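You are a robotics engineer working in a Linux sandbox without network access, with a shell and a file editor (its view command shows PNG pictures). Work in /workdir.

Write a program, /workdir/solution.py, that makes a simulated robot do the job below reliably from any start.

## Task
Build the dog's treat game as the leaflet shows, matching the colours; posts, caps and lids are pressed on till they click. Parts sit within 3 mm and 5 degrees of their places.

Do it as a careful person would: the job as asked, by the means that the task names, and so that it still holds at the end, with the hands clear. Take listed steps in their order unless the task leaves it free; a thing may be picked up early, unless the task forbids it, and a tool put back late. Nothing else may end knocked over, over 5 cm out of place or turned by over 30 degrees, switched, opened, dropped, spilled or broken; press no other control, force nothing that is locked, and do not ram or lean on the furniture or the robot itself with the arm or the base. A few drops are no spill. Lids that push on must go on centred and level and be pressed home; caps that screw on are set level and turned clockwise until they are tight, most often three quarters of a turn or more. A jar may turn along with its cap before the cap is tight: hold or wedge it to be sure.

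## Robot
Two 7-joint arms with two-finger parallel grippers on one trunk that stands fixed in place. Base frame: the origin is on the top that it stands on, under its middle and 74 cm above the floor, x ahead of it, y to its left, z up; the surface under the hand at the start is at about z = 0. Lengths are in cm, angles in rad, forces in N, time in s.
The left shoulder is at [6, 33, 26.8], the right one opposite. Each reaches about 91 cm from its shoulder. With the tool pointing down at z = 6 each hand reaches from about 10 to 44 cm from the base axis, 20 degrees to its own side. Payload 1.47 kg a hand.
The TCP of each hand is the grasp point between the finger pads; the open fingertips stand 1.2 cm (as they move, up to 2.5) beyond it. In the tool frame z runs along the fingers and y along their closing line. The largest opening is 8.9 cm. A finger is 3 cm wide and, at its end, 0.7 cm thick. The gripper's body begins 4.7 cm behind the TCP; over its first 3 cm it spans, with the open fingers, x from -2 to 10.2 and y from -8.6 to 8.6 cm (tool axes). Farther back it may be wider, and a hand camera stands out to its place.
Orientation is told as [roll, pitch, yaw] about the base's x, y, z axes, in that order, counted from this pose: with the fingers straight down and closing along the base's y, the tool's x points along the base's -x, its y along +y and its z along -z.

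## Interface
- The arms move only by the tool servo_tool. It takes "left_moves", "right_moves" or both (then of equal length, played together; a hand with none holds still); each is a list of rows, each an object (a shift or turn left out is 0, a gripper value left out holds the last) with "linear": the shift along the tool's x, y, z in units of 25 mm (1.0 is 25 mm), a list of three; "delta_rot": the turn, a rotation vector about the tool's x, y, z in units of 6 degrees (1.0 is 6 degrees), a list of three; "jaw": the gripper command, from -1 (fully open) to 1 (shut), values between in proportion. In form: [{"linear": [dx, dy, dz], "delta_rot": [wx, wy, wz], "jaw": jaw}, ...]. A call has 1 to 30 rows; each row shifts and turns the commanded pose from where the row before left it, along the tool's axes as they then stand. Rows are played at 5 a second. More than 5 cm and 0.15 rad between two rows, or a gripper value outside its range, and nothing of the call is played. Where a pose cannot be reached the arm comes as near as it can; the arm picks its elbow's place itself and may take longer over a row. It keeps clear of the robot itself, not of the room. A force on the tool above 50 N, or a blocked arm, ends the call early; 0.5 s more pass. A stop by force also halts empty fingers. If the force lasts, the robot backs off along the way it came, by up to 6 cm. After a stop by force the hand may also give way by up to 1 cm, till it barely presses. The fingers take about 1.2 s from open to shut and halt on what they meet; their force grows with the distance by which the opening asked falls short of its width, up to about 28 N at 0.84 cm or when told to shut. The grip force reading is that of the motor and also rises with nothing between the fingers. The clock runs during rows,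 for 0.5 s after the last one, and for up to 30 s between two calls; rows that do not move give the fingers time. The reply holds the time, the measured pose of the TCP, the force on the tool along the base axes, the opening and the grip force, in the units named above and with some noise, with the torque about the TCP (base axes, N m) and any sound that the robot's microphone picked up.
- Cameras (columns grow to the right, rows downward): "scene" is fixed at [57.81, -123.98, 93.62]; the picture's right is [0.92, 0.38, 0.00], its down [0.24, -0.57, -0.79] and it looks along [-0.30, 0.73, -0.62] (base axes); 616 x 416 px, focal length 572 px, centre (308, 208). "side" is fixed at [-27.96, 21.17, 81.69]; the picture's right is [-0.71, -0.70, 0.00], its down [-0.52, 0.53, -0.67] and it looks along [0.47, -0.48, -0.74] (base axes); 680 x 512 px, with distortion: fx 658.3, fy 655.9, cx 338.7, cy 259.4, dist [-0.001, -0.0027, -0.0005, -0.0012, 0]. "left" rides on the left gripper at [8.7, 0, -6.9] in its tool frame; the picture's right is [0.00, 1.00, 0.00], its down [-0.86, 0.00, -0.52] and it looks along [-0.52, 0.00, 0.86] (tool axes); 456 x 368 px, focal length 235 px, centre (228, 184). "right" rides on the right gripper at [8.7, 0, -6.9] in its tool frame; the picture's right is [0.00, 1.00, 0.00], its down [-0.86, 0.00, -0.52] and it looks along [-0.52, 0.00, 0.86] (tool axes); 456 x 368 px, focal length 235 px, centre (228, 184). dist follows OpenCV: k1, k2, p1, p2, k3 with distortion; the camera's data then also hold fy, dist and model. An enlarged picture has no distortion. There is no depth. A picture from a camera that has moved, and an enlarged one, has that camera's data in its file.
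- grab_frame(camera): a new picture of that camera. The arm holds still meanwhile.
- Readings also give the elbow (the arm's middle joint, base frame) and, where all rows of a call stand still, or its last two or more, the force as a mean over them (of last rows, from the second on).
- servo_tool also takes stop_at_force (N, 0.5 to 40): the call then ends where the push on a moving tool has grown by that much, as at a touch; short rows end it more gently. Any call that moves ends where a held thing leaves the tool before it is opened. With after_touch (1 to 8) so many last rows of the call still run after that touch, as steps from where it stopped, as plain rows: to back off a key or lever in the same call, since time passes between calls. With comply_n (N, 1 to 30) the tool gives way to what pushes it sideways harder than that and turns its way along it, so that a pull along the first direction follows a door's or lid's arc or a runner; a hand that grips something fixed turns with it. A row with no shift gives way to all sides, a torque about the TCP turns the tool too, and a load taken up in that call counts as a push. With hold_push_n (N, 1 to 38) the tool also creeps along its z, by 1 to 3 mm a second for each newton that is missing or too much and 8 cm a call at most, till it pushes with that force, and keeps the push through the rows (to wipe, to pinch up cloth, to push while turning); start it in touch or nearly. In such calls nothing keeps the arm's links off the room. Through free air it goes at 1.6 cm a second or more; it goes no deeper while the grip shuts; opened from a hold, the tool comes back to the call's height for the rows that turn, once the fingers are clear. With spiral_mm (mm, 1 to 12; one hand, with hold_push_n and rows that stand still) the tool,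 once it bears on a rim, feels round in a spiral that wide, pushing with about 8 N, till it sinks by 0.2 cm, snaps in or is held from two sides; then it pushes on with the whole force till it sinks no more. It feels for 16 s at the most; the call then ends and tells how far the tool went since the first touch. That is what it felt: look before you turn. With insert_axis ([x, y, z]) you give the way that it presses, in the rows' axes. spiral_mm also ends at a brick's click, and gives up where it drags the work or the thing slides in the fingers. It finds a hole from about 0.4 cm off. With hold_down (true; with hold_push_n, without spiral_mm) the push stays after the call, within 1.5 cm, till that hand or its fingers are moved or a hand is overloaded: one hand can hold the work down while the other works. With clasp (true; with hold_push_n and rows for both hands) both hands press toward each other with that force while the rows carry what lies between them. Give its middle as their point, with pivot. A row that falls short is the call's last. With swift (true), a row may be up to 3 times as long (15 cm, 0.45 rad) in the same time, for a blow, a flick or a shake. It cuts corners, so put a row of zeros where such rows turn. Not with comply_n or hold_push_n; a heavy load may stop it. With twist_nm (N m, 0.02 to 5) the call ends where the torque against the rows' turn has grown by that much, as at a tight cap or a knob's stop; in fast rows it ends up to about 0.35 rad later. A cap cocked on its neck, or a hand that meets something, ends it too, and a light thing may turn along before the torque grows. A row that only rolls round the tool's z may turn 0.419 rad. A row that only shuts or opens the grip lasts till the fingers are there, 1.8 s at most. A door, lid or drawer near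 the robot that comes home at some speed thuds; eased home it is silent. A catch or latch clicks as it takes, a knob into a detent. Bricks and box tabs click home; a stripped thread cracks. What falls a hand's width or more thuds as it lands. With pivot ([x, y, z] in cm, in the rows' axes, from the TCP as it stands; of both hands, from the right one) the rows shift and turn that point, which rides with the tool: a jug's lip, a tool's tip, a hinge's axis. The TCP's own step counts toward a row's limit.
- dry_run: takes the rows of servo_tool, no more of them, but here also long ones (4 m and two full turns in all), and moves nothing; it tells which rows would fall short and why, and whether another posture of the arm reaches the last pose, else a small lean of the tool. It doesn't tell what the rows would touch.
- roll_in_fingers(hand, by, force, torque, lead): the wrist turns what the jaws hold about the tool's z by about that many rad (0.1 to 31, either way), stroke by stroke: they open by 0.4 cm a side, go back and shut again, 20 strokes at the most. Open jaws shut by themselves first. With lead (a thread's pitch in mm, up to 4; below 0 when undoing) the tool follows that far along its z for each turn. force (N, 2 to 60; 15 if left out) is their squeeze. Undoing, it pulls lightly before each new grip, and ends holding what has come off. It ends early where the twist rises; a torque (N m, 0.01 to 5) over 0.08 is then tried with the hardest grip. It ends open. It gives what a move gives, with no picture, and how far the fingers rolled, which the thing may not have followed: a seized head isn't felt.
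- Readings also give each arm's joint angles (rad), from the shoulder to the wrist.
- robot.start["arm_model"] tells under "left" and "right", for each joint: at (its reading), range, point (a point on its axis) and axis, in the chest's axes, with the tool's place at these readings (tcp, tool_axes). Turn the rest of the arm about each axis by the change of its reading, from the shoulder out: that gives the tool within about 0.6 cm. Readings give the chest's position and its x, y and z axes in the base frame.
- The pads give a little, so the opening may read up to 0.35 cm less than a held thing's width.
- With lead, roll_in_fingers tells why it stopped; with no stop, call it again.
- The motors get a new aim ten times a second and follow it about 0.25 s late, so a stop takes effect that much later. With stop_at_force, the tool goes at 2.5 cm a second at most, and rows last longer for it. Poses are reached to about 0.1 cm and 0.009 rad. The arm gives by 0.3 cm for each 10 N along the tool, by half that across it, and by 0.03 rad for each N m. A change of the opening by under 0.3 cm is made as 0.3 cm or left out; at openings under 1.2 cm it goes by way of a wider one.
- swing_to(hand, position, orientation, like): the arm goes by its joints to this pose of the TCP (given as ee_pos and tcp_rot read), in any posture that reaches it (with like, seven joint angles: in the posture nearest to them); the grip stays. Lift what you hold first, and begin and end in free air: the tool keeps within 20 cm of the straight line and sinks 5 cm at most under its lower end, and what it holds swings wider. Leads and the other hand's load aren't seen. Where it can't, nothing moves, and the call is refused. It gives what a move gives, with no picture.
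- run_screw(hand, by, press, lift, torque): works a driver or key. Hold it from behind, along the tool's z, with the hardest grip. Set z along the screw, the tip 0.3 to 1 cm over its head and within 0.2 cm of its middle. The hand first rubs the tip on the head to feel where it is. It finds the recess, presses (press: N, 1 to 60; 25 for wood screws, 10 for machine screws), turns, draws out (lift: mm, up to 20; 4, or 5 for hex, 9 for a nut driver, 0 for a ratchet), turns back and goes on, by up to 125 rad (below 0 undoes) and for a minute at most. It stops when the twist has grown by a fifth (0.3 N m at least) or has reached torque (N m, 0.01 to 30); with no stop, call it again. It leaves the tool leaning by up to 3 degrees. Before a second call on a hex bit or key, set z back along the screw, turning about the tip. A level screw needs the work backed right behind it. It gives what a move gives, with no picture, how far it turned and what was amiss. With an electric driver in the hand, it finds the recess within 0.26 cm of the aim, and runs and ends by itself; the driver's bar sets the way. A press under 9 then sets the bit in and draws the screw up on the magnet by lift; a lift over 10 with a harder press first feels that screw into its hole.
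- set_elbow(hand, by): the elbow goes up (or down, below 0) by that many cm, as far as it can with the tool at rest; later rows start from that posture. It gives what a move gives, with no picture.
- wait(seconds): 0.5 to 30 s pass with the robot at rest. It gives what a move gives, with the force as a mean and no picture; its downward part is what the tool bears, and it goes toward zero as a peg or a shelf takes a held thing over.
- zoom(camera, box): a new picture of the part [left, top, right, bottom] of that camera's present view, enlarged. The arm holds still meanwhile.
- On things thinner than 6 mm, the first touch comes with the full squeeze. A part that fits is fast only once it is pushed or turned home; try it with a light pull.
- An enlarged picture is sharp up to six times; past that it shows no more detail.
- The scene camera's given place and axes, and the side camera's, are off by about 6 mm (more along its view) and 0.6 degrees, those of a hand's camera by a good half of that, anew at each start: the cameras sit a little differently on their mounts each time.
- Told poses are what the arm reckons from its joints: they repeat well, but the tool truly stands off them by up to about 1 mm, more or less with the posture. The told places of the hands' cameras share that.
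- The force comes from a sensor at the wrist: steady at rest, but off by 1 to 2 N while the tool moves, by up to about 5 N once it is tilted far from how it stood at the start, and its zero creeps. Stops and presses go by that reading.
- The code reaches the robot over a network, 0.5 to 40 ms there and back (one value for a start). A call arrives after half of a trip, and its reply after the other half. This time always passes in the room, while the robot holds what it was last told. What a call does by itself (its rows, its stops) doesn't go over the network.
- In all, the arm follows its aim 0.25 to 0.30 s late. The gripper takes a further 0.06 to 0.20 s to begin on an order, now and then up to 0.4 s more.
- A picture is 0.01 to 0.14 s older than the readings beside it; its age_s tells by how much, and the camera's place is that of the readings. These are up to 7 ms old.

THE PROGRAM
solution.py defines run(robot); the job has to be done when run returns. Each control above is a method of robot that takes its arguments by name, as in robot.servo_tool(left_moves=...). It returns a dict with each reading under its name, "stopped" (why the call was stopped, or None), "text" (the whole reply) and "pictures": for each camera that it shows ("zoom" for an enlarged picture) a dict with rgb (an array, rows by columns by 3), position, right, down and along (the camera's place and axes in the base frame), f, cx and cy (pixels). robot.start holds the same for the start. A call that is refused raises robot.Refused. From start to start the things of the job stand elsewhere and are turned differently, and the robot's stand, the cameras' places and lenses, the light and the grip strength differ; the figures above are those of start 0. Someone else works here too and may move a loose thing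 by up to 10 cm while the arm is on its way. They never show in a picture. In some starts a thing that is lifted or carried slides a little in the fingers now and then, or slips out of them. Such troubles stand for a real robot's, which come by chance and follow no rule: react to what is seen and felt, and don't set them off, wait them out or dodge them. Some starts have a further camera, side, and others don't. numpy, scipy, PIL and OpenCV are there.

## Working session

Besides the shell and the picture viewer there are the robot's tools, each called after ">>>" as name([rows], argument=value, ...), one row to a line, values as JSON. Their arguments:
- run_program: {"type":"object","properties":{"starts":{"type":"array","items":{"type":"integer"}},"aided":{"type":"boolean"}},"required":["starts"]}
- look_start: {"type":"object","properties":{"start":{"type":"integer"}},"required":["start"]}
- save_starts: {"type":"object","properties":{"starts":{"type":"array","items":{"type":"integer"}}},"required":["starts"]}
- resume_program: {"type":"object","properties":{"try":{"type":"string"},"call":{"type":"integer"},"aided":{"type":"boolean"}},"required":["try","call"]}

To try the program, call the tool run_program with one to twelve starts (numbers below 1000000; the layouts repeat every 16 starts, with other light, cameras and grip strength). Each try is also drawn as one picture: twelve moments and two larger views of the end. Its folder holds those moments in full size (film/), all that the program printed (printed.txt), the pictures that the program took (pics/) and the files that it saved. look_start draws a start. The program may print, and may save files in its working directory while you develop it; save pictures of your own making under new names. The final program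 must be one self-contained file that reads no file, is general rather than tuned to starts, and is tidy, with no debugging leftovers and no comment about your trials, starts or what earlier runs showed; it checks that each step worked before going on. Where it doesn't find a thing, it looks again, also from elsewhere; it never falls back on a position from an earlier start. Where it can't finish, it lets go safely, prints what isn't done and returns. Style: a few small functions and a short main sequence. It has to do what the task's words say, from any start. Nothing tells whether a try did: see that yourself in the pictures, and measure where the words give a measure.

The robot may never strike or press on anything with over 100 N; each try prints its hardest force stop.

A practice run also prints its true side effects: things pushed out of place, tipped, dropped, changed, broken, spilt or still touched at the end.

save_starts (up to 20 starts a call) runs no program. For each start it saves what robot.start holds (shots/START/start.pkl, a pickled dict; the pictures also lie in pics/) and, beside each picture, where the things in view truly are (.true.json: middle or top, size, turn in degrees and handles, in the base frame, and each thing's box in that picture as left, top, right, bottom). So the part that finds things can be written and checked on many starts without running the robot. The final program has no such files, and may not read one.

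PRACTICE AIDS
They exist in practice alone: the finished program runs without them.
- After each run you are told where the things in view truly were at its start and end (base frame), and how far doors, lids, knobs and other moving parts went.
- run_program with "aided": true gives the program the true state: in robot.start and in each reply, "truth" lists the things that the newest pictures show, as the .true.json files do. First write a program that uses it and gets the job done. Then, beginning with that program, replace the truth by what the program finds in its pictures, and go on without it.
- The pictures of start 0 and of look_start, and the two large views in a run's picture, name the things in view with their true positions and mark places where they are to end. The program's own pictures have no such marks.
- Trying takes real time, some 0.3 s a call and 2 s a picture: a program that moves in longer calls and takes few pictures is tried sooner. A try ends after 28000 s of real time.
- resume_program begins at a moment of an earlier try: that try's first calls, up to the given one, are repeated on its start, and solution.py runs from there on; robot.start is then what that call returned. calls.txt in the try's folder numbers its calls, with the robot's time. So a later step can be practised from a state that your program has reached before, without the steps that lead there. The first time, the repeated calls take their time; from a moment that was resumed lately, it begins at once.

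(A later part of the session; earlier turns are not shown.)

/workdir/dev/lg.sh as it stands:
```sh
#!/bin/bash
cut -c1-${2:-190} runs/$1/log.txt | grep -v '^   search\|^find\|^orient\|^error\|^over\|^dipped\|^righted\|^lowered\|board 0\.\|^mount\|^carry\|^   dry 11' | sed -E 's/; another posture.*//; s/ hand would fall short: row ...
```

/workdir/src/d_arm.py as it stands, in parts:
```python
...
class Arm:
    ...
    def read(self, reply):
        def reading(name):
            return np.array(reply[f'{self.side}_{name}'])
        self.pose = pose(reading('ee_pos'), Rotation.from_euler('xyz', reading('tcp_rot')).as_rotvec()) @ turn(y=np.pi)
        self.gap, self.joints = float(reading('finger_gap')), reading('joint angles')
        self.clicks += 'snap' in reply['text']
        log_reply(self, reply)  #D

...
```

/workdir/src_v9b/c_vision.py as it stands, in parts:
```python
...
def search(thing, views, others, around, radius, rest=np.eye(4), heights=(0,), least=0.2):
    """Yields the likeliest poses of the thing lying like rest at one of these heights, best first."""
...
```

>>> run_program(starts=[192,193,194,195,199,204,205,206,207,211], aided=true)

```text
start 192: the program ran to its end; ended at 903 s after 675 calls; force stops 0; side effects: none; picture: runs/081_start192/film.png
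truly, at the start (base frame, cm): treat game board middle [27.2, -27.0, 1.4], turned -91.0 degrees; green cup middle [33.1, -47.0, 2.3], turned 82.0 degrees; green cup middle [32.3, -54.8, 2.3], turned 71.0 degrees; green cup middle [23.0, -58.8, 2.3], turned 129.0 degrees; treat tube middle [22.1, -48.7, 5.0], turned -74.0 degrees; treat tube middle [8.7, -62.0, 5.0], turned -79.0 degrees; red post middle [11.9, 0.7, 6.0], turned -62.0 degrees; red post cap middle [26.6, 15.2, 1.0], turned -108.0 degrees; yellow post middle [22.6, 8.8, 6.0], turned -110.0 degrees; yellow post cap middle [21.0, -0.1, 1.0], turned -88.0 degrees; blue post middle [15.1, -4.7, 6.0], turned -101.0 degrees; blue post cap middle [40.0, -9.6, 1.0], turned -117.0 degrees; orange lid middle [30.3, -7.6, 0.8], turned 99.0 degrees; orange lid middle [45.2, -0.3, 0.8], turned 118.0 degrees; leaflet middle [61.7, -22.0, 13.3], turned -88.0 degrees
truly, at the end (base frame, cm): treat game board middle [27.4, -26.9, 1.4], turned -91.0 degrees; green cup middle [23.2, -17.1, 4.2], turned -137.0 degrees; green cup middle [23.0, -26.9, 4.2], turned -120.0 degrees; green cup middle [22.8, -36.5, 4.2], turned 52.0 degrees; treat tube middle [31.5, -22.2, 9.1], turned 89.0 degrees; treat tube middle [31.3, -31.9, 9.1], turned 89.0 degrees; red post middle [31.5, -17.4, 6.9], turned -91.0 degrees; red post cap middle [31.5, -17.4, 12.7], turned -91.0 degrees; yellow post middle [31.4, -27.0, 6.9], turned -92.0 degrees; yellow post cap middle [31.4, -27.0, 12.7], turned -91.0 degrees; blue post middle [31.2, -36.6, 6.9], turned 89.0 degrees; blue post cap middle [31.2, -36.6, 12.7], turned 89.0 degrees; orange lid middle [31.3, -31.9, 13.8], turned 100.0 degrees; orange lid middle [31.5, -22.2, 13.8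], turned 169.0 degrees
The game is built.

start 193: the program ran to its end; ended at 854 s after 644 calls; force stops 0; side effects: none; picture: runs/081_start193/film.png
truly, at the start (base frame, cm): treat game board middle [30.5, -23.7, 1.4], turned -73.0 degrees; green cup middle [28.2, -47.1, 2.3], turned 91.0 degrees; green cup middle [41.0, -48.0, 2.3], turned 95.0 degrees; green cup middle [41.3, -65.7, 2.3], turned 118.0 degrees; treat tube middle [15.3, -50.3, 5.0], turned -53.0 degrees; treat tube middle [15.8, -61.8, 5.0], turned -63.0 degrees; red post middle [9.2, 11.3, 6.0], turned -66.0 degrees; red post cap middle [25.6, 14.7, 1.0], turned -115.0 degrees; yellow post middle [22.2, 8.5, 6.0], turned -125.0 degrees; yellow post cap middle [29.5, 4.0, 1.0], turned -86.0 degrees; blue post middle [22.5, 2.6, 6.0], turned -61.0 degrees; blue post cap middle [28.0, -3.0, 1.0], turned -90.0 degrees; orange lid middle [43.2, -1.9, 0.8], turned 94.0 degrees; orange lid middle [32.9, 12.1, 0.8], turned 86.0 degrees; leaflet middle [56.4, -38.9, 13.3], turned -91.0 degrees
truly, at the end (base frame, cm): treat game board middle [30.4, -23.5, 1.4], turned -73.0 degrees; green cup middle [29.2, -34.1, 4.2], turned 0.0 degrees; green cup middle [23.5, -15.7, 4.2], turned -148.0 degrees; green cup middle [26.3, -24.8, 4.2], turned -49.0 degrees; treat tube middle [35.7, -26.8, 9.1], turned -73.0 degrees; treat tube middle [32.9, -17.8, 9.1], turned 108.0 degrees; red post middle [31.4, -13.2, 6.9], turned -72.0 degrees; red post cap middle [31.4, -13.2, 12.7], turned -163.0 degrees; yellow post middle [34.2, -22.3, 6.9], turned -72.0 degrees; yellow post cap middle [34.2, -22.3, 12.7], turned -72.0 degrees; blue post middle [37.1, -31.5, 6.9],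 turned 107.0 degrees; blue post cap middle [37.1, -31.5, 12.7], turned 107.0 degrees; orange lid middle [32.9, -17.8, 13.8], turned 172.0 degrees; orange lid middle [35.7, -26.8, 13.8], turned -39.0 degrees
The game is built.

start 194: the program ran to its end; ended at 995 s after 759 calls; force stops 0; side effects: none; picture: runs/081_start194/film.png
truly, at the start (base frame, cm): treat game board middle [27.7, -22.5, 1.4], turned -83.0 degrees; green cup middle [22.9, -48.0, 2.3], turned 89.0 degrees; green cup middle [40.2, -56.3, 2.3], turned 123.0 degrees; green cup middle [34.4, -65.0, 2.3], turned 92.0 degrees; treat tube middle [14.2, -46.1, 5.0], turned -98.0 degrees; treat tube middle [17.2, -61.5, 5.0], turned -114.0 degrees; red post middle [8.6, 5.0, 6.0], turned -65.0 degrees; red post cap middle [26.1, 14.6, 1.0], turned -114.0 degrees; yellow post middle [12.9, -5.1, 6.0], turned -69.0 degrees; yellow post cap middle [25.6, 7.9, 1.0], turned -66.0 degrees; blue post middle [9.9, -11.3, 6.0], turned -129.0 degrees; blue post cap middle [18.9, -0.9, 1.0], turned -62.0 degrees; orange lid middle [30.9, -1.8, 0.8], turned 94.0 degrees; orange lid middle [35.7, 13.8, 0.8], turned 70.0 degrees; leaflet middle [56.6, -22.7, 13.3], turned -97.0 degrees
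truly, at the end (base frame, cm): treat game board middle [27.8, -22.5, 1.4], turned -82.0 degrees; green cup middle [24.9, -32.7, 4.2], turned -39.0 degrees; green cup middle [23.6, -23.1, 4.2], turned -67.0 degrees; green cup middle [22.2, -13.5, 4.2], turned -109.0 degrees; treat tube middle [32.5, -26.9, 9.1], turned 98.0 degrees; treat tube middle [31.2, -17.3, 9.1], turned 98.0 degrees; red post middle [30.5, -12.5, 6.9], turned -82.0 degrees; red post cap middle [30.5, -12.5, 12.7], turned -82.0 degrees; yellow post middle [31.8, -22.0, 6.9], turned -82.0 degrees; yellow post cap middle [31.8, -22.0, 12.7], turned 7.0 degrees; blue post middle [33.1, -31.5, 6.9], turned 98.0 degrees; blue post cap middle [33.1, -31.5, 12.7], turned -172.0 degrees; orange lid middle [32.5, -26.9, 13.8], turned 103.0 degrees; orange lid middle [31.2, -17.3, 13.8], turned 109.0 degrees
green cup: it is not where it was
green cup: it slipped out of the fingers
The game is built.

start 195: the program ran to its end; ended at 904 s after 657 calls; force stops 0; side effects: none; picture: runs/081_start195/film.png
truly, at the start (base frame, cm): treat game board middle [45.2, -0.8, 1.4], turned -178.0 degrees; green cup middle [22.8, -10.5, 2.3], turned 19.0 degrees; green cup middle [20.9, -0.6, 2.3], turned 19.0 degrees; green cup middle [5.1, 9.0, 2.3], turned -20.0 degrees; treat tube middle [22.2, 13.1, 5.0], turned 158.0 degrees; treat tube middle [12.1, 20.8, 5.0], turned 178.0 degrees; red post middle [69.6, 23.4, 6.0], turned -176.0 degrees; red post cap middle [71.7, 12.4, 1.0], turned -146.0 degrees; yellow post middle [79.2, 10.2, 6.0], turned 150.0 degrees; yellow post cap middle [79.0, 3.6, 1.0], turned 159.0 degrees; blue post middle [61.4, 17.6, 6.0], turned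 154.0 degrees; blue post cap middle [65.3, 5.8, 1.0], turned 179.0 degrees; orange lid middle [69.0, -0.8, 0.8], turned -6.0 degrees; orange lid middle [79.7, -6.1, 0.8], turned -12.0 degrees; leaflet middle [55.3, -25.9, 13.3], turned -167.0 degrees
truly, at the end (base frame, cm): treat game board middle [45.3, -0.8, 1.4], turned -178.0 degrees; green cup middle [35.5, 3.1, 4.2], turned 129.0 degrees; green cup middle [54.9, 3.8, 4.2], turned 135.0 degrees; green cup middle [45.3, 3.6, 4.2], turned -7.0 degrees; treat tube middle [50.3, -4.7, 9.1], turned -178.0 degrees; treat tube middle [40.6, -5.0, 9.1], turned 2.0 degrees; red post middle [55.1, -4.5, 6.9], turned -178.0 degrees; red post cap middle [55.1, -4.5, 12.7], turned -88.0 degrees; yellow post middle [45.5, -4.8, 6.9], turned -178.0 degrees; yellow post cap middle [45.5, -4.8, 12.7], turned -178.0 degrees; blue post middle [35.9, -5.2, 6.9], turned -178.0 degrees; blue post cap middle [35.9, -5.2, 12.8], turned -88.0 degrees; orange lid middle [50.3, -4.7, 13.8], turned 31.0 degrees; orange lid middle [40.6, -5.0, 13.8], turned -7.0 degrees
The game is built.

start 199: the program ran to its end; ended at 917 s after 686 calls; force stops 0; side effects: none; picture: runs/081_start199/film.png
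truly, at the start (base frame, cm): treat game board middle [24.6, -23.3, 1.4], turned -103.0 degrees; green cup middle [33.8, -45.8, 2.3], turned 106.0 degrees; green cup middle [22.3, -47.2, 2.3], turned 97.0 degrees; green cup middle [39.9, -58.5, 2.3], turned 108.0 degrees; treat tube middle [14.1, -49.5, 5.0], turned -105.0 degrees; treat tube middle [21.9, -62.7, 5.0], turned -78.0 degrees; red post middle [12.3, 11.4, 6.0], turned -73.0 degrees; red post cap middle [23.7, 15.0, 1.0], turned -122.0 degrees; yellow post middle [11.7, 2.5, 6.0], turned -120.0 degrees; yellow post cap middle [41.4, -5.9, 1.0], turned -70.0 degrees; blue post middle [21.4, -2.9, 6.0], turned -90.0 degrees; blue post cap middle [29.1, -0.6, 1.0], turned -88.0 degrees; orange lid middle [43.2, 2.1, 0.8], turned 85.0 degrees; orange lid middle [33.4, 10.6, 0.8], turned 118.0 degrees; leaflet middle [59.7, -24.2, 13.3], turned -93.0 degrees
truly, at the end (base frame, cm): treat game board middle [24.4, -23.2, 1.4], turned -103.0 degrees; green cup middle [18.1, -31.6, 4.2], turned -62.0 degrees; green cup middle [20.1, -22.1, 4.2], turned -160.0 degrees; green cup middle [22.5, -12.8, 4.2], turned -80.0 degrees; treat tube middle [27.3, -28.9, 9.1], turned -103.0 degrees; treat tube middle [29.4, -19.3, 9.1], turned 77.0 degrees; red post middle [30.5, -14.7, 6.9], turned -103.0 degrees; red post cap middle [30.5, -14.7, 12.7], turned -103.0 degrees; yellow post middle [28.3, -24.1, 6.9], turned 77.0 degrees; yellow post cap middle [28.3, -24.1, 12.7], turned -13.0 degrees; blue post middle [26.1, -33.4, 6.9], turned -104.0 degrees; blue post cap middle [26.1, -33.4, 12.7], turned -103.0 degrees; orange lid middle [27.3, -28.9, 13.8], turned 102.0 degrees; orange lid middle [29.4, -19.3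, 13.8], turned 132.0 degrees
The game is built.

start 204: the program ran to its end; ended at 901 s after 681 calls; force stops 0; side effects: none; picture: runs/081_start204/film.png
truly, at the start (base frame, cm): treat game board middle [24.1, -23.1, 1.4], turned -79.0 degrees; green cup middle [30.7, -44.8, 2.3], turned 97.0 degrees; green cup middle [31.8, -56.4, 2.3], turned 90.0 degrees; green cup middle [42.1, -64.8, 2.3], turned 105.0 degrees; treat tube middle [21.9, -48.2, 5.0], turned -98.0 degrees; treat tube middle [13.6, -63.8, 5.0], turned -114.0 degrees; red post middle [10.1, 0.3, 6.0], turned -111.0 degrees; red post cap middle [24.1, 13.2, 1.0], turned -93.0 degrees; yellow post middle [17.0, 8.7, 6.0], turned -114.0 degrees; yellow post cap middle [29.3, 3.3, 1.0], turned -63.0 degrees; blue post middle [17.6, -0.8, 6.0], turned -77.0 degrees; blue post cap middle [39.2, -9.8, 1.0], turned -109.0 degrees; orange lid middle [47.8, -3.0, 0.8], turned 78.0 degrees; orange lid middle [37.2, 14.5, 0.8], turned 83.0 degrees; leaflet middle [56.5, -37.3, 13.3], turned -107.0 degrees
truly, at the end (base frame, cm): treat game board middle [24.2, -23.2, 1.4], turned -79.0 degrees; green cup middle [18.1, -14.5, 4.2], turned -58.0 degrees; green cup middle [20.0, -24.0, 4.2], turned -10.0 degrees; green cup middle [21.7, -33.5, 4.2], turned 124.0 degrees; treat tube middle [27.3, -17.8, 9.1], turned 101.0 degrees; treat tube middle [29.1, -27.3, 9.1], turned 101.0 degrees; red post middle [26.3, -13.0, 6.9], turned 101.0 degrees; red post cap middle [26.3, -13.0, 12.7], turned -79.0 degrees; yellow post middle [28.1, -22.4, 6.9], turned -79.0 degrees; yellow post cap middle [28.1, -22.4, 12.7], turned 11.0 degrees; blue post middle [29.9, -31.9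, 6.9], turned 101.0 degrees; blue post cap middle [29.9, -31.9, 12.8], turned 101.0 degrees; orange lid middle [27.3, -17.8, 13.8], turned 148.0 degrees; orange lid middle [29.1, -27.3, 13.8], turned 125.0 degrees
green cup: it is not where it was
The game is built.

start 205: the program ran to its end; ended at 874 s after 678 calls; force stops 0; side effects: none; picture: runs/081_start205/film.png
truly, at the start (base frame, cm): treat game board middle [25.8, -22.1, 1.4], turned -92.0 degrees; green cup middle [36.1, -43.4, 2.3], turned 86.0 degrees; green cup middle [31.0, -56.7, 2.3], turned 86.0 degrees; green cup middle [30.9, -68.8, 2.3], turned 93.0 degrees; treat tube middle [19.6, -45.2, 5.0], turned -87.0 degrees; treat tube middle [22.0, -57.2, 5.0], turned -82.0 degrees; red post middle [8.4, 6.3, 6.0], turned -56.0 degrees; red post cap middle [17.0, 7.8, 1.0], turned -98.0 degrees; yellow post middle [9.1, -7.3, 6.0], turned -124.0 degrees; yellow post cap middle [20.1, -3.2, 1.0], turned -94.0 degrees; blue post middle [8.5, -15.0, 6.0], turned -67.0 degrees; blue post cap middle [29.9, 1.0, 1.0], turned -88.0 degrees; orange lid middle [41.3, 2.3, 0.8], turned 72.0 degrees; orange lid middle [40.3, 10.6, 0.8], turned 64.0 degrees; leaflet middle [55.0, -24.7, 13.3], turned -81.0 degrees
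truly, at the end (base frame, cm): treat game board middle [25.8, -22.0, 1.4], turned -92.0 degrees; green cup middle [21.6, -21.9, 4.2], turned -104.0 degrees; green cup middle [21.4, -31.5, 4.2], turned 103.0 degrees; green cup middle [21.9, -12.2, 4.2], turned -84.0 degrees; treat tube middle [29.7, -26.9, 9.1], turned 88.0 degrees; treat tube middle [30.0, -17.4, 9.1], turned 88.0 degrees; red post middle [30.1, -12.5, 6.9], turned -92.0 degrees; red post cap middle [30.1, -12.5, 12.7], turned -92.0 degrees; yellow post middle [29.8, -22.1, 6.9], turned -92.0 degrees; yellow post cap middle [29.8, -22.1, 12.7], turned -92.0 degrees; blue post middle [29.5, -31.7, 6.9], turned -92.0 degrees; blue post cap middle [29.6, -31.7, 12.8], turned -92.0 degrees; orange lid middle [30.0, -17.4, 13.8], turned 100.0 degrees; orange lid middle [29.7, -26.9, 13.8], turned 90.0 degrees
The game is built.

start 206: the program ran to its end; ended at 957 s after 731 calls; force stops 0; side effects: none; picture: runs/081_start206/film.png
truly, at the start (base frame, cm): treat game board middle [24.0, -26.5, 1.4], turned -92.0 degrees; green cup middle [38.2, -35.4, 2.3], turned 62.0 degrees; green cup middle [39.3, -44.3, 2.3], turned 94.0 degrees; green cup middle [33.6, -66.3, 2.3], turned 117.0 degrees; treat tube middle [16.7, -48.6, 5.0], turned -58.0 degrees; treat tube middle [14.0, -62.6, 5.0], turned -85.0 degrees; red post middle [12.4, 9.9, 6.0], turned -83.0 degrees; red post cap middle [21.5, 11.0, 1.0], turned -113.0 degrees; yellow post middle [9.3, -6.2, 6.0], turned -61.0 degrees; yellow post cap middle [41.3, -6.8, 1.0], turned -77.0 degrees; blue post middle [15.0, -7.2, 6.0], turned -61.0 degrees; blue post cap middle [22.6, -6.9, 1.0], turned -103.0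 degrees; orange lid middle [37.5, 2.9, 0.8], turned 98.0 degrees; orange lid middle [46.2, 9.8, 0.8], turned 105.0 degrees; leaflet middle [59.2, -32.8, 13.3], turned -83.0 degrees
truly, at the end (base frame, cm): treat game board middle [24.0, -26.6, 1.4], turned -92.0 degrees; green cup middle [20.2, -16.7, 4.2], turned -154.0 degrees; green cup middle [19.7, -26.5, 4.2], turned -50.0 degrees; green cup middle [19.4, -36.0, 4.2], turned -23.0 degrees; treat tube middle [27.9, -31.6, 9.1], turned 88.0 degrees; treat tube middle [28.2, -22.0, 9.1], turned 88.0 degrees; red post middle [28.4, -17.1, 6.9], turned -92.0 degrees; red post cap middle [28.4, -17.1, 12.8], turned 178.0 degrees; yellow post middle [28.0, -26.7, 6.9], turned -93.0 degrees; yellow post cap middle [28.0, -26.7, 12.7], turned -2.0 degrees; blue post middle [27.7, -36.3, 6.9], turned 88.0 degrees; blue post cap middle [27.7, -36.3, 12.7], turned 88.0 degrees; orange lid middle [28.2, -22.0, 13.8], turned 144.0 degrees; orange lid middle [27.9, -31.6, 13.8], turned 136.0 degrees
red cap: it is not where it was
The game is built.

start 207: the program ran to its end; ended at 1675 s after 1093 calls; force stops 0; side effects: none; picture: runs/081_start207/film.png
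truly, at the start (base frame, cm): treat game board middle [29.7, -25.7, 1.4], turned -78.0 degrees; green cup middle [32.1, -47.4, 2.3], turned 110.0 degrees; green cup middle [31.2, -55.3, 2.3], turned 81.0 degrees; green cup middle [32.8, -65.3, 2.3], turned 114.0 degrees; treat tube middle [20.0, -50.1, 5.0], turned -108.0 degrees; treat tube middle [8.4, -62.7, 5.0], turned -126.0 degrees; red post middle [18.8, 14.9, 6.0], turned -56.0 degrees; red post cap middle [16.2, 4.5, 1.0], turned -98.0 degrees; yellow post middle [14.0, -8.1, 6.0], turned -114.0 degrees; yellow post cap middle [27.0, 7.1, 1.0], turned -86.0 degrees; blue post middle [22.3, -5.2, 6.0], turned -111.0 degrees; blue post cap middle [26.6, 0.8, 1.0], turned -86.0 degrees; orange lid middle [43.2, -2.0, 0.8], turned 79.0 degrees; orange lid middle [33.2, 11.1, 0.8], turned 91.0 degrees; leaflet middle [54.2, -29.4, 13.3], turned -95.0 degrees
truly, at the end (base frame, cm): treat game board middle [45.9, -32.3, 1.4], turned -108.0 degrees; green cup middle [45.0, -21.9, 4.2], turned 47.0 degrees; green cup middle [41.8, -30.9, 4.2], turned -91.0 degrees; green cup middle [38.7, -40.1, 4.2], turned 24.0 degrees; treat tube middle [51.3, -28.9, 9.1], turned 72.0 degrees; treat tube middle [48.3, -38.0, 9.1], turned -108.0 degrees; red post middle [52.8, -24.5, 6.9], turned -108.0 degrees; red post cap middle [52.8, -24.5, 12.7], turned -108.0 degrees; yellow post middle [49.7, -33.6, 6.9], turned -109.0 degrees; yellow post cap middle [49.7, -33.6, 12.7], turned 161.0 degrees; blue post middle [46.7, -42.7, 6.9], turned 72.0 degrees; blue post cap middle [46.7, -42.7, 12.7], turned 162.0 degrees; orange lid middle [48.3, -38.0, 13.8], turned -125.0 degrees; orange lid middle [51.3, -28.9, 13.8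], turned -100.0 degrees
yellow cap: the board is not where it was
yellow cap: the right hand fell short of its aim
yellow cap: the right hand fell short of its aim
yellow cap: the right hand fell short of its aim
yellow cap: the right hand fell short of its aim
orange lid: it did not go in
orange lid: it slipped out of the fingers
The game is built.

start 211: the program ran to its end; ended at 1064 s after 796 calls; force stops 0; side effects: none; picture: runs/081_start211/film.png
truly, at the start (base frame, cm): treat game board middle [45.2, -0.8, 1.4], turned -178.0 degrees; green cup middle [22.8, -10.5, 2.3], turned 19.0 degrees; green cup middle [20.9, -0.6, 2.3], turned 19.0 degrees; green cup middle [5.1, 9.0, 2.3], turned -20.0 degrees; treat tube middle [22.2, 13.1, 5.0], turned 158.0 degrees; treat tube middle [12.1, 20.8, 5.0], turned 178.0 degrees; red post middle [69.6, 23.4, 6.0], turned -176.0 degrees; red post cap middle [71.7, 12.4, 1.0], turned -146.0 degrees; yellow post middle [79.2, 10.2, 6.0], turned 150.0 degrees; yellow post cap middle [79.0, 3.6, 1.0], turned 159.0 degrees; blue post middle [61.4, 17.6, 6.0], turned 154.0 degrees; blue post cap middle [65.3, 5.8, 1.0], turned 179.0 degrees; orange lid middle [69.0, -0.8, 0.8], turned -6.0 degrees; orange lid middle [79.7, -6.1, 0.8], turned -12.0 degrees; leaflet middle [55.3, -25.9, 13.3], turned -167.0 degrees
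truly, at the end (base frame, cm): treat game board middle [45.2, -0.6, 1.4], turned -178.0 degrees; green cup middle [35.5, 3.4, 4.2], turned 168.0 degrees; green cup middle [54.7, 3.9, 4.2], turned 143.0 degrees; green cup middle [45.1, 3.8, 4.2], turned -68.0 degrees; treat tube middle [50.2, -4.5, 9.1], turned -178.0 degrees; treat tube middle [40.6, -4.9, 9.1], turned 2.0 degrees; red post middle [55.0, -4.3, 6.9], turned -178.0 degrees; red post cap middle [55.0, -4.3, 12.7], turned -178.0 degrees; yellow post middle [45.4, -4.6, 6.9], turned -178.0 degrees; yellow post cap middle [45.4, -4.6, 12.7], turned -178.0 degrees; blue post middle [35.8, -5.0, 6.9], turned -178.0 degrees; blue post cap middle [35.8, -5.0, 12.7], turned -88.0 degrees; orange lid middle [40.6, -4.9, 13.8], turned 33.0 degrees; orange lid middle [50.2, -4.5, 13.8], turned -41.0 degrees
green cup: it slipped out of the fingers
green cup: it slipped out of the fingers
The game is built.
```

```bash
cd /workdir && cp dev/final_v8.py solution.py; rm -rf src_v9c; cp -r src src_v9c; for d in runs/081*; do echo -n "${d#runs/081_start} "; awk '/=====/{p=($3=="lid")} p&&/^lowered/{print}' $d/log.txt | sed -E 's/.*\] \[(.*)\] \[.*/\1/' | awk '{printf "%s ",$3}'; echo; done
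```

```text
192 -9.04 0.94 -8.75 
193 -9.86 -9.01 
194 -9.28 -8.63 
195 -8.79 -8.89 
199 -3.74 -4.67 -8.71 -9.61 
204 -9.08 -9.08 
205 0.77 -9.2 -8.53 
206 -9.1 -9.31 
207 -5.74 -7.01 -5.51 -1.44 -2.1 -9.01 -9.4 
211 -8.66 -8.53 
```

```bash
cd /workdir; md5sum solution.py dev/final_v8.py; sh dev/lg.sh 081_start207 170 | awk '/===== red cap/{p=1} /===== green cup/{p=0} p' | head -70; grep "^fit.* board" runs/081_start207/log.txt | awk '{print $2,$4,$5,$6,$7,$8,$9}' | awk 'NR%2==0' | head -50 | tr '\n' ';'
```

```text
8ca6a1d85e048b6debf6c10f22e05758  solution.py
8ca6a1d85e048b6debf6c10f22e05758  dev/final_v8.py
===== red cap
plan red cap right 0.98 build [38.76 1.31 2.61 0.13 0. 0. ] [31.02 0.6 14.37 1.18 0. 0. ]
fit#31 t=399.7 red cap 1.00 [16.15 4.37 0.99] -7.45
plan red cap right -9.03 build [38.72 1.31 2.65 0.14 0. 0. ] [31.02 0.6 14.37 1.18 0. 0. ]
last look 1.00 0.07
fit#32 t=419.5 red cap 0.75 [ 31.57 -15.48 20.61] 11.78 [ 0.02 -0. 2.58][ 2.14 -1.96 -89.99] [-0.07 0.01 2.65][ -0. -0.18 -89.64]
fit#34 t=419.5 red post 0.93 [ 31.58 -15.5 6.85] 101.90 [-0. -0.04 -0.01][ 0.02 0.32 179.95]
pressed 5 0.17 0
 ! t=442.2 stopped in row 7 (right hand): the force on the tool changed by as much as was asked; the commanded pose now l ['heard: snap']
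pressed 22 0.03 1
fit#36 t=444.5 red cap 0.99 [ 31.61 -15.56 12.65] 12.08
===== yellow cap
plan yellow cap right 2.76 build [45.16 1.09 2.61 0.56 0. 0. ] [28.7 0.29 14.36 1.49 -0. -0. ]
fit#37 t=454.3 yellow cap 1.00 [26.94 6.98 0.99] 4.12
plan yellow cap right -7.02 build [45.13 1.09 2.65 0.55 0. 0. ] [28.7 0.29 14.36 1.49 -0. -0. ]
last look 0.97 0.03
fit#38 t=474.4 yellow cap 1.00 [ 33.54 -24.94 20.42] 12.72 [-0.07 0.03 2.66][ -0.06 -0.74 -89.58] [-0.03 0.02 2.62][ -0.4 -0.23 -90.11]
fit#40 t=474.4 yellow post 0.92 [ 33.52 -24.9 6.93] 101.79 [-0.01 -0.08 0.02][ 0.01 0.61 179.89]
 ! t=485.1 stopped in row 10 (right hand): the force on the tool changed by as much as was asked; the commanded pose now ['heard: snap']
fit#41 t=492.4 yellow cap 0.71 [ 33.52 -24.73 19.9 ] 12.53 [-0.08 0.02 3.19][ -2.75 1.83 -89.77] [-0.07 0.03 2.66][ -0.06 -0.74 -89.58]
TROUBLE 1 t=492.4 yellow cap the board is not where it was
TROUBLE 2 t=505.2 yellow cap the right hand fell short of its aim
TROUBLE 3 t=513.8 yellow cap the right hand fell short of its aim
TROUBLE 4 t=522.5 yellow cap the right hand fell short of its aim
TROUBLE 5 t=532.0 yellow cap the right hand fell short of its aim
 ! t=546.5 ['heard: pop, thud']
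set down [ 0. -0.04 -0.33] [-0.63 0.47 -0.61 2.15 0.53 0.64 -1.69]
fit#45 t=602.2 yellow cap 0.98 [ 22.5 -79.09 1.05] 3.16 [ 22.5 -79.12 0.05][-1.45 0.4 3.17]
 truth yellow post cap [-0.1 0.01 0.05] 0 2
===== yellow cap
plan yellow cap right 5.09 stand [48.96 -1.23 2.65 -0.29 -0. 0. ] [49. -1.22 2.65 1.3 -0. 0. ]
fit#46 t=612.3 yellow cap 0.98 [ 22.6 -79.1 0.99] 3.06
plan yellow cap right -4.91 stand [49. -1.23 2.65 -0.29 -0. 0. ] [49. -1.22 2.65 1.3 -0. 0. ]
last look 0.98 0.05
set down [ 0.04 -0.09 -0.06] [-1.24 0.4 0.02 2.16 -0.02 0.58 -1.29]
plan yellow cap right 122.76 build [49. -1.22 2.65 1.3 0. 0. ] [43.96 -0.01 14.4 -1.88 -0. 0. ]
fit#47 t=649.0 yellow cap 0.99 [ 22.84 -79.16 0.99] 95.32
plan yellow cap right 112.77 build [49.13 -1.22 2.65 1.31 -0. -0. ] [43.96 -0.01 14.4 -1.88 -0. 0. ]
last look 0.99 0.04
fit#48 t=672.7 yellow cap 1.00 [ 50.12 -33.48 20.27] -18.39 [-0.04 -0.06 2.74][-0.61 -0.71 90.34] [ 0.02 -0.01 2.66][-0. -0.18 90.24]
fit#50 t=672.7 yellow post 0.87 [ 49.9 -33.62 6.91] 71.19 [0.02 0. 0.05][ 0. -0.03 179.95]
pressed 5 0.17 0
 ! t=696.9 stopped in row 8 (right hand): the force on the tool changed by as much as was asked; the commanded pose now l ['heard: snap']
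pressed 22 -0.01 1
fit#52 t=699.3 yellow cap 0.97 [ 49.92 -33.59 12.75] -19.04
===== blue cap
plan blue cap right 5.99 stand [39.37 1.02 2.52 0.63 0. 0. ] [36. 0.88 2.65 1.3 -0. 0. ]
fit#53 t=719.6 blue cap 1.00 [26.47 0.27 0.99] 2.96
plan blue cap right -4.03 stand [39.06 1.02 2.65 0.6 -0. -0. ] [36. 0.88 2.65 1.3 -0. 0. ]
last look 1.00 0.06
set down [ 0.04 -0.06 0.4 ] [ 0.89 0.07 -0.01 2.65 -0. 0.43 -1.3 ]
plan blue cap right 84.32 build [36.57 0.88 3.08 -0.26 0.14 0.5 ] [41.85 -0.25 14.8 -1.65 0.52 -0.04]
fit#54 t=756.5 blue cap 1.00 [28.86 -5.34 0.99] 34.88
plan blue cap right 74.31 build [36.45 0.88 3.08 -0.27 0.14 0.5 ] [41.85 -0.25 14.8 -1.65 0.52 -0.04]
last look 1.00 0.04
fit#55 t=782.4 blue cap 0.84 [ 45.6 -46.29 20.55] -109.18 [ 1.07 -0.05 2.84][ -0.26 -29.93 -0.22] [0.96 0.02 2.95][ -0.39 -29.51 -0.3 ]
fit#57 t=782.4 blue post 0.94 [ 46.84 -42.64 6.87] -108.55 [0.01 0.01 0.02][ 0.04 -0.01 0.11]
pressed 5 0.16 0
pressed 22 0.13 0
 ! t=810.0 stopped in row 10 (right hand): the force on the tool changed by as much as was asked; the commanded pose now ['heard: snap']
pressed 32 0.06 1
fit#59 t=812.2 blue cap 0.98 [ 47.1 -42.74 12.7 ] -108.09
===== orange lid
plan orange lid right 4.70 stand [51.74 1.02 2.7 -0.04 -0. 0. ] [49. 1.02 2.51 1.3 0. -0. ]
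fit#60 t=833.2 orange lid 1.00 [34.44 12.48 0.75] 29.41
plan orange lid right -5.22 stand [53.64 1.01 2.51 0.02 -0. -0. ] [49. 1.02 2.51 1.3 0. -0. ]
last look 1.00 0.15
set down [ 0.12 -0.01 -0.07] [ 0.72 0.42 0.29 2.16 -0.21 0.59 -1.16]
plan orange lid right 117.43 build [49.21 1.02 2.85 0.77 -0.21 0.22] [45.4 0.08 15.91 -2.49 0.18 -0.24]
fit#61 t=887.9 orange lid 1.00 [31.77 8.81 0.75] 101.05
t=85.6 0.97 [ 29.65 -25.72 1.5 ];t=131.3 0.00 [ 29.66 -25.74 1.55] -77.82;t=190.4 0.98 [ 29.66 -25.69 1.53] -77.95;t=219.1 0.92 [ 29.7 -25.67 1.5 ];t=252.9 0.00 [ 29.64 -25.68 1.49] -77.80;t=321.0 0.93 [ 29.63 -25.68 1.52] -78.13;t=372.4 0.90 [ 29.61 -25.68 1.48] -78.00;t=419.5 0.90 [ 29.67 -25.73 1.47] -78.05;t=474.4 0.96 [ 29.65 -25.73 1.51] -78.10;t=578.9 0.00 [ 29.65 -25.73 1.5 ];t=672.7 0.91 [ 46.11 -32.31 1.46] -108.76;t=782.4 0.92 [ 46.12 -32.26 1.45] -108.66;t=925.9 0.98 [ 46.23 -32.44 1.5 ];t=966.2 0.99 [ 46.23 -32.41 1.48] -108.12;t=1047.8 0.94 [ 45.85 -32.42 1.55] -108.23;t=1199.2 0.96 [ 45.87 -32.39 1.53] -108.20;t=1277.7 0.92 [ 45.84 -32.43 1.52] -108.24;t=1432.2 0.96 [ 45.89 -32.38 1.49] -108.17;t=1497.7 0.00 [ 45.88 -32.41 1.5 ];t=1574.1 0.96 [ 45.87 -32.4 1.48] -108.26;t=1589.4 0.96 [ 45.91 -32.38 1.46] -108.24;t=1626.3 0.00 [ 45.85 -32.35 1.5 ];t=1653.9 0.92 [ 45.84 -32.42 1.52] -108.22;
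```

View /workdir/runs/081_start207/film.png

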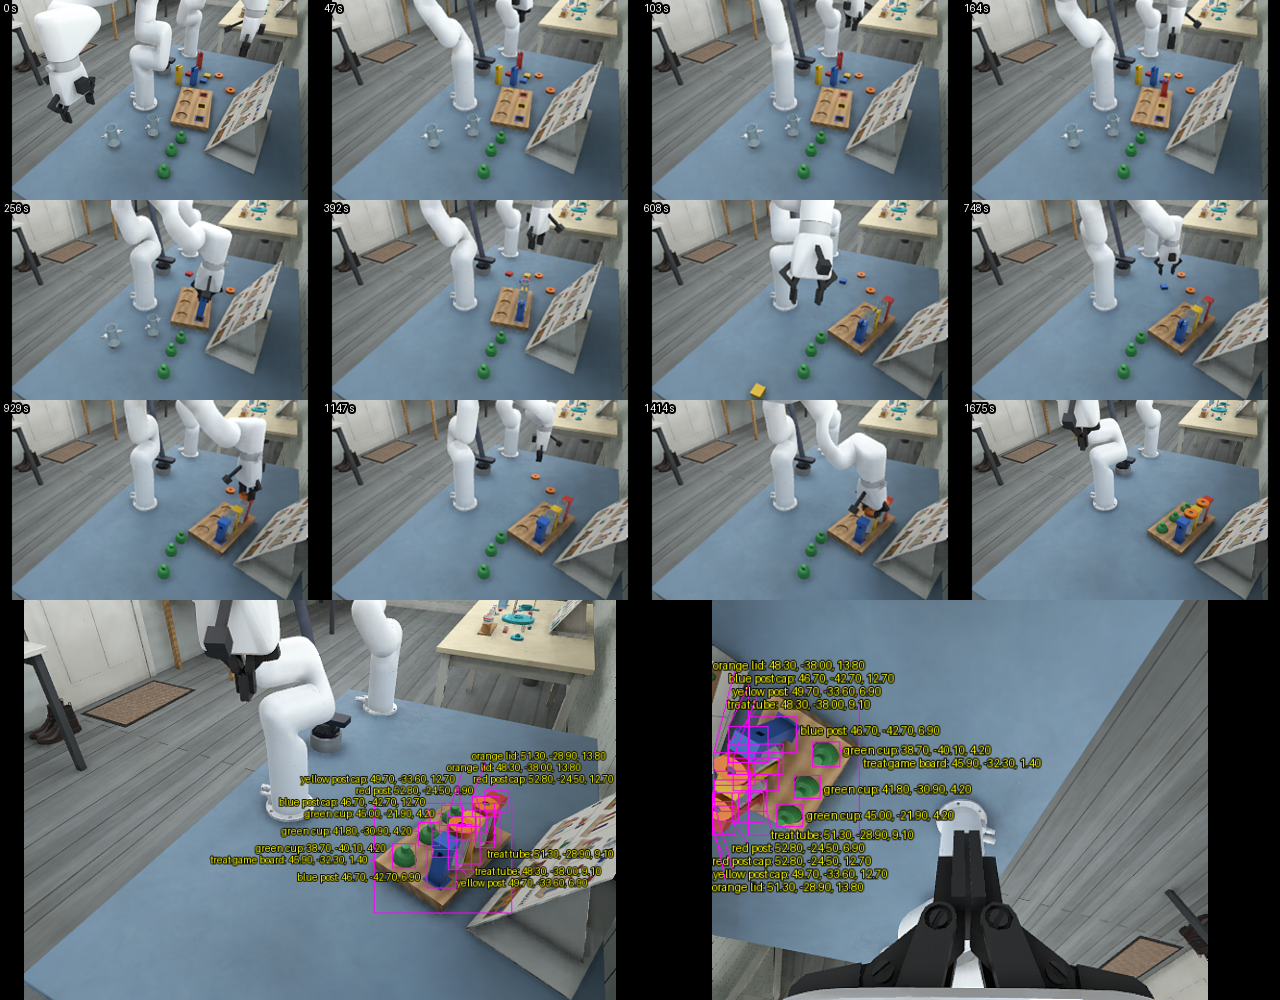

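```bash
cd /workdir && awk '/===== yellow cap/{p=1} p' runs/081_start207/log.txt | grep '^over\|^dipped\|^righted\|^lowered' | head -4; awk -F'[= ]' '$2>478 && $2<550' runs/081_start207/moves.txt | sed -E 's/ el=\[[^]]*\]//; s/ q=\[[^]]*\]//; s/; the commanded[^[]*//' | cut -c1-170 | head -32; sh dev/lg.sh 081_start207 150 | awk '/===== orange lid/{p=1} /===== green cup/{p=0} p' | grep -v "^plan\|^last\|^fit" | head -20; grep -h "pop" runs/0[4-8]*/log.txt | head
```

```text
over [0.71 0.71 0.  ] [1.17 2.44 5.37] [-4.25  4.56  0.21]
dipped [0.71 0.71 0.  ] [2.38 1.37 1.77] [-4.25  4.56  0.21]
righted [0.71 0.71 0.  ] [-0.54 -1.15  1.88] [ 0.6  -0.33  0.08]
lowered [0.71 0.71 0.  ] [ 0.12 -0.81 -8.04] [0.2  0.07 0.02]
t=479.6 right p=[33.93, -24.38, 15.96] F=[0.1, -0.6, 0.8] gap=3.8 stopped in row 7 (right hand): the force on the tool changed by as much as was asked[]
t=482.4 right p=[33.51, -24.96, 15.73] F=[3.8, 0.5, -0.8] gap=3.8  []
t=485.1 right p=[33.58, -24.89, 14.76] F=[0.7, -4.0, 1.0] gap=3.8 stopped in row 10 (right hand): the force on the tool changed by as much as was asked['heard: snap']
t=486.7 right p=[33.47, -24.7, 22.08] F=[0.2, -0.2, -11.1] gap=3.8  []
t=491.2 right p=[33.51, -24.69, 22.1] F=[0.3, -0.4, -11.2] gap=3.8  []
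t=492.4 right p=[33.51, -24.69, 22.1] F=[0.2, -0.5, -11.1] gap=3.8  []
t=495.1 right p=[33.51, -24.69, 22.1] F=[0.4, -0.5, -11.2] gap=3.8  []
t=495.9 right p=[33.51, -24.69, 22.1] F=[0.4, -0.2, -11.1] gap=3.8  []
t=497.0 right p=[33.53, -24.6, 30.96] F=[0.4, 0.0, -11.1] gap=3.8  []
t=497.9 right p=[33.53, -24.61, 30.99] F=[0.4, -0.2, -11.3] gap=3.8  []
t=500.1 right p=[34.91, -13.49, 27.26] F=[0.1, -0.3, -11.3] gap=3.8  []
t=502.7 right p=[31.9, -1.25, 23.75] F=[0.5, -0.6, -11.3] gap=3.8  []
t=504.0 right p=[26.98, 6.89, 21.09] F=[0.4, -0.4, -11.4] gap=3.8  []
t=505.2 right p=[27.24, 7.85, 14.78] F=[-5.3, -1.1, 28.7] gap=3.8  []
t=507.2 right p=[27.29, 7.84, 14.78] F=[-4.1, -0.2, 28.3] gap=3.8  []
t=508.0 right p=[27.31, 7.83, 14.77] F=[-3.8, -0.1, 28.1] gap=3.8  []
t=509.7 right p=[27.14, 7.37, 28.51] F=[0.3, -0.1, -11.2] gap=3.8  []
t=510.5 right p=[27.17, 7.39, 28.47] F=[0.3, -0.2, -11.3] gap=3.8  []
t=513.8 right p=[27.25, 7.6, 14.67] F=[-4.9, -5.4, 28.8] gap=3.8  []
t=515.8 right p=[27.32, 7.66, 14.66] F=[-2.8, -2.9, 27.1] gap=3.8  []
t=516.6 right p=[27.35, 7.67, 14.66] F=[-2.3, -2.5, 26.7] gap=3.8  []
t=518.3 right p=[27.29, 7.18, 28.55] F=[0.2, -0.6, -11.3] gap=3.8  []
t=519.2 right p=[27.3, 7.2, 28.58] F=[0.5, -0.7, -11.4] gap=3.8  []
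t=522.5 right p=[27.39, 7.55, 14.51] F=[-5.6, -8.3, 30.6] gap=3.8  []
t=524.5 right p=[27.45, 7.62, 14.49] F=[-3.3, -3.6, 28.2] gap=3.8  []
t=525.3 right p=[27.47, 7.64, 14.49] F=[-2.6, -3.0, 27.7] gap=3.8  []
t=527.0 right p=[27.31, 7.14, 28.63] F=[0.2, -0.5, -11.5] gap=3.8  []
t=527.9 right p=[27.31, 7.16, 28.66] F=[0.3, -0.5, -11.5] gap=3.8  []
t=529.1 right p=[27.31, 7.16, 28.66] F=[0.1, -0.5, -11.4] gap=3.8  []
t=532.0 right p=[27.3, 7.53, 14.27] F=[-2.1, -5.3, 22.2] gap=3.76  []
t=534.1 right p=[27.32, 7.53, 14.27] F=[-2.0, -3.9, 21.9] gap=3.76  []
t=534.8 right p=[27.33, 7.53, 14.27] F=[-1.8, -4.0, 21.9] gap=3.76  []
===== orange lid
set down [ 0.12 -0.01 -0.07] [ 0.72 0.42 0.29 2.16 -0.21 0.59 -1.16]
TROUBLE 6 t=1006.5 orange lid it did not go in
set down [ 0.02 -0.02 0.29] [ 1.07 0.88 0.18 1.38 -0.46 1.56 -0.37]
 truth orange lid [-0.05 -0.2 0.06] 0 2
===== orange lid
set down [-0. -0.01 0.01] [ 0.9 0.41 0.12 2.16 -0.08 0.58 -1.24]
pressed 5 0.09 0
 ! t=1224.5 stopped in row 9 (right hand): the force on the tool changed by as much as was asked; the commanded pose now l ['heard: snap']
pressed 22 0.02 1
===== orange lid
 ! t=1263.7 stopped in row 6 (right hand): the held thing left the tool; the commanded pose is now the measured one ['heard: thud']
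TROUBLE 7 t=1263.7 orange lid it slipped out of the fingers
 truth orange lid [-0.08 -0.2 0.11] 0 1
===== orange lid
set down [ 0.07 0.08 -0.04] [ 0.86 0.41 0.01 2.16 -0. 0.58 1.31]
pressed 5 0.10 0
 ! t=1429.9 stopped in row 8 (right hand): the force on the tool changed by as much as was asked; the commanded pose now l ['heard: snap']
pressed 22 0.05 1
   ! t=1539.8 stopped in row 2 (right hand): the force on the tool changed by as much as was asked; the commanded pose now l ['heard: pop']
   ! t=546.5  ['heard: pop, thud']
```

```bash
cd /workdir && grep -l "no click was heard" runs/*/printed.txt | wc -l; grep -l "heard: pop" runs/*/log.txt; cat > dev/t66.py <<'E'
# force reading after lifting off a failed insertion, against the reading before it
import glob,re,numpy as np
d=[]
for f in sorted(glob.glob('runs/0[5-8]*/moves.txt')):
    L=open(f).read().splitlines()
    T=[float(l[2:l.index(' ')]) for l in L]; F=[eval(re.search(r'F=(\[.*?\])',l).group(1))[2] for l in L]; P=[eval(re.search(r'p=(\[.*?\])',l).group(1)) for l in L]
    for i in range(8,len(L)):
        if 4.3<T[i]-T[i-1]<4.7 and np.linalg.norm(np.subtract(P[i],P[i-1]))<0.15 and P[i-1][2]-P[i-2][2]>3: d.append((F[i-1],F[i-1]-F[i-7],f[5:-10]))
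a=np.array([x[:2] for x in d]); print(len(a)); print(np.percentile(a,[0,1,5,50,95,100],axis=0).round(1)); print(sorted(d)[:4])
E
python3 dev/t66.py; python3 - <<'E'
import glob,re,numpy as np
z=[]
for f in sorted(glob.glob('/workdir/runs/0[78]*/moves.txt')):
    for l in open(f):
        p=eval(re.search(r'p=(\[.*?\])',l).group(1)); F=eval(re.search(r'F=(\[.*?\])',l).group(1))
        if '207' not in f: z.append(F[2])
print(np.percentile(z,[0,0.01,0.1,1,50]))
E
```

```text
1
runs/057_start13/log.txt
runs/081_start207/log.txt
500
[[-11.1 -11.2]
 [ -1.   -0.5]
 [ -0.8  -0.4]
 [  0.    0. ]
 [  1.6   0.4]
 [  2.1   0.8]]
[(-11.1, -11.2, '081_start207'), (-1.3, -0.8, '078_start19'), (-1.1, -0.7000000000000001, '079_start19'), (-1.1, -0.40000000000000013, '081_start207')]
[-2.4    -2.1    -1.6431 -1.2     0.    ]
```

```bash
cd /workdir && grep -l "no click was heard" runs/*/printed.txt | xargs grep -H "no click"; grep -n "heard: pop" -B7 -A3 runs/057_start13/log.txt | grep -v "search\|find" | cut -c1-170
```

```text
runs/037_start109/printed.txt:orange lid: it is pressed right down, but no click was heard
636-orient orange lid [ 0.    0.   -0.05 -0.04]
637-fit#105 t=1528.4 orange lid 0.99 [ 22.51 -11.84  15.47] -3.54
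638-plan orange lid right -4.50 build [26.31  0.91 17.53  0.8  -0.13 -0.14] [26.14  0.81 15.82 -1.1   0.3   0.15]
639-last look 1.00 0.05
640:   ! t=1539.8 stopped in row 2 (right hand): the force on the tool changed by as much as was asked; the commanded pose now l ['heard: pop']
641-TROUBLE 13 t=1539.8 orange lid it is stuck
642-fit#106 t=1552.3 board 0.93 [ 18.17 -16.18   1.46] -11.54
```

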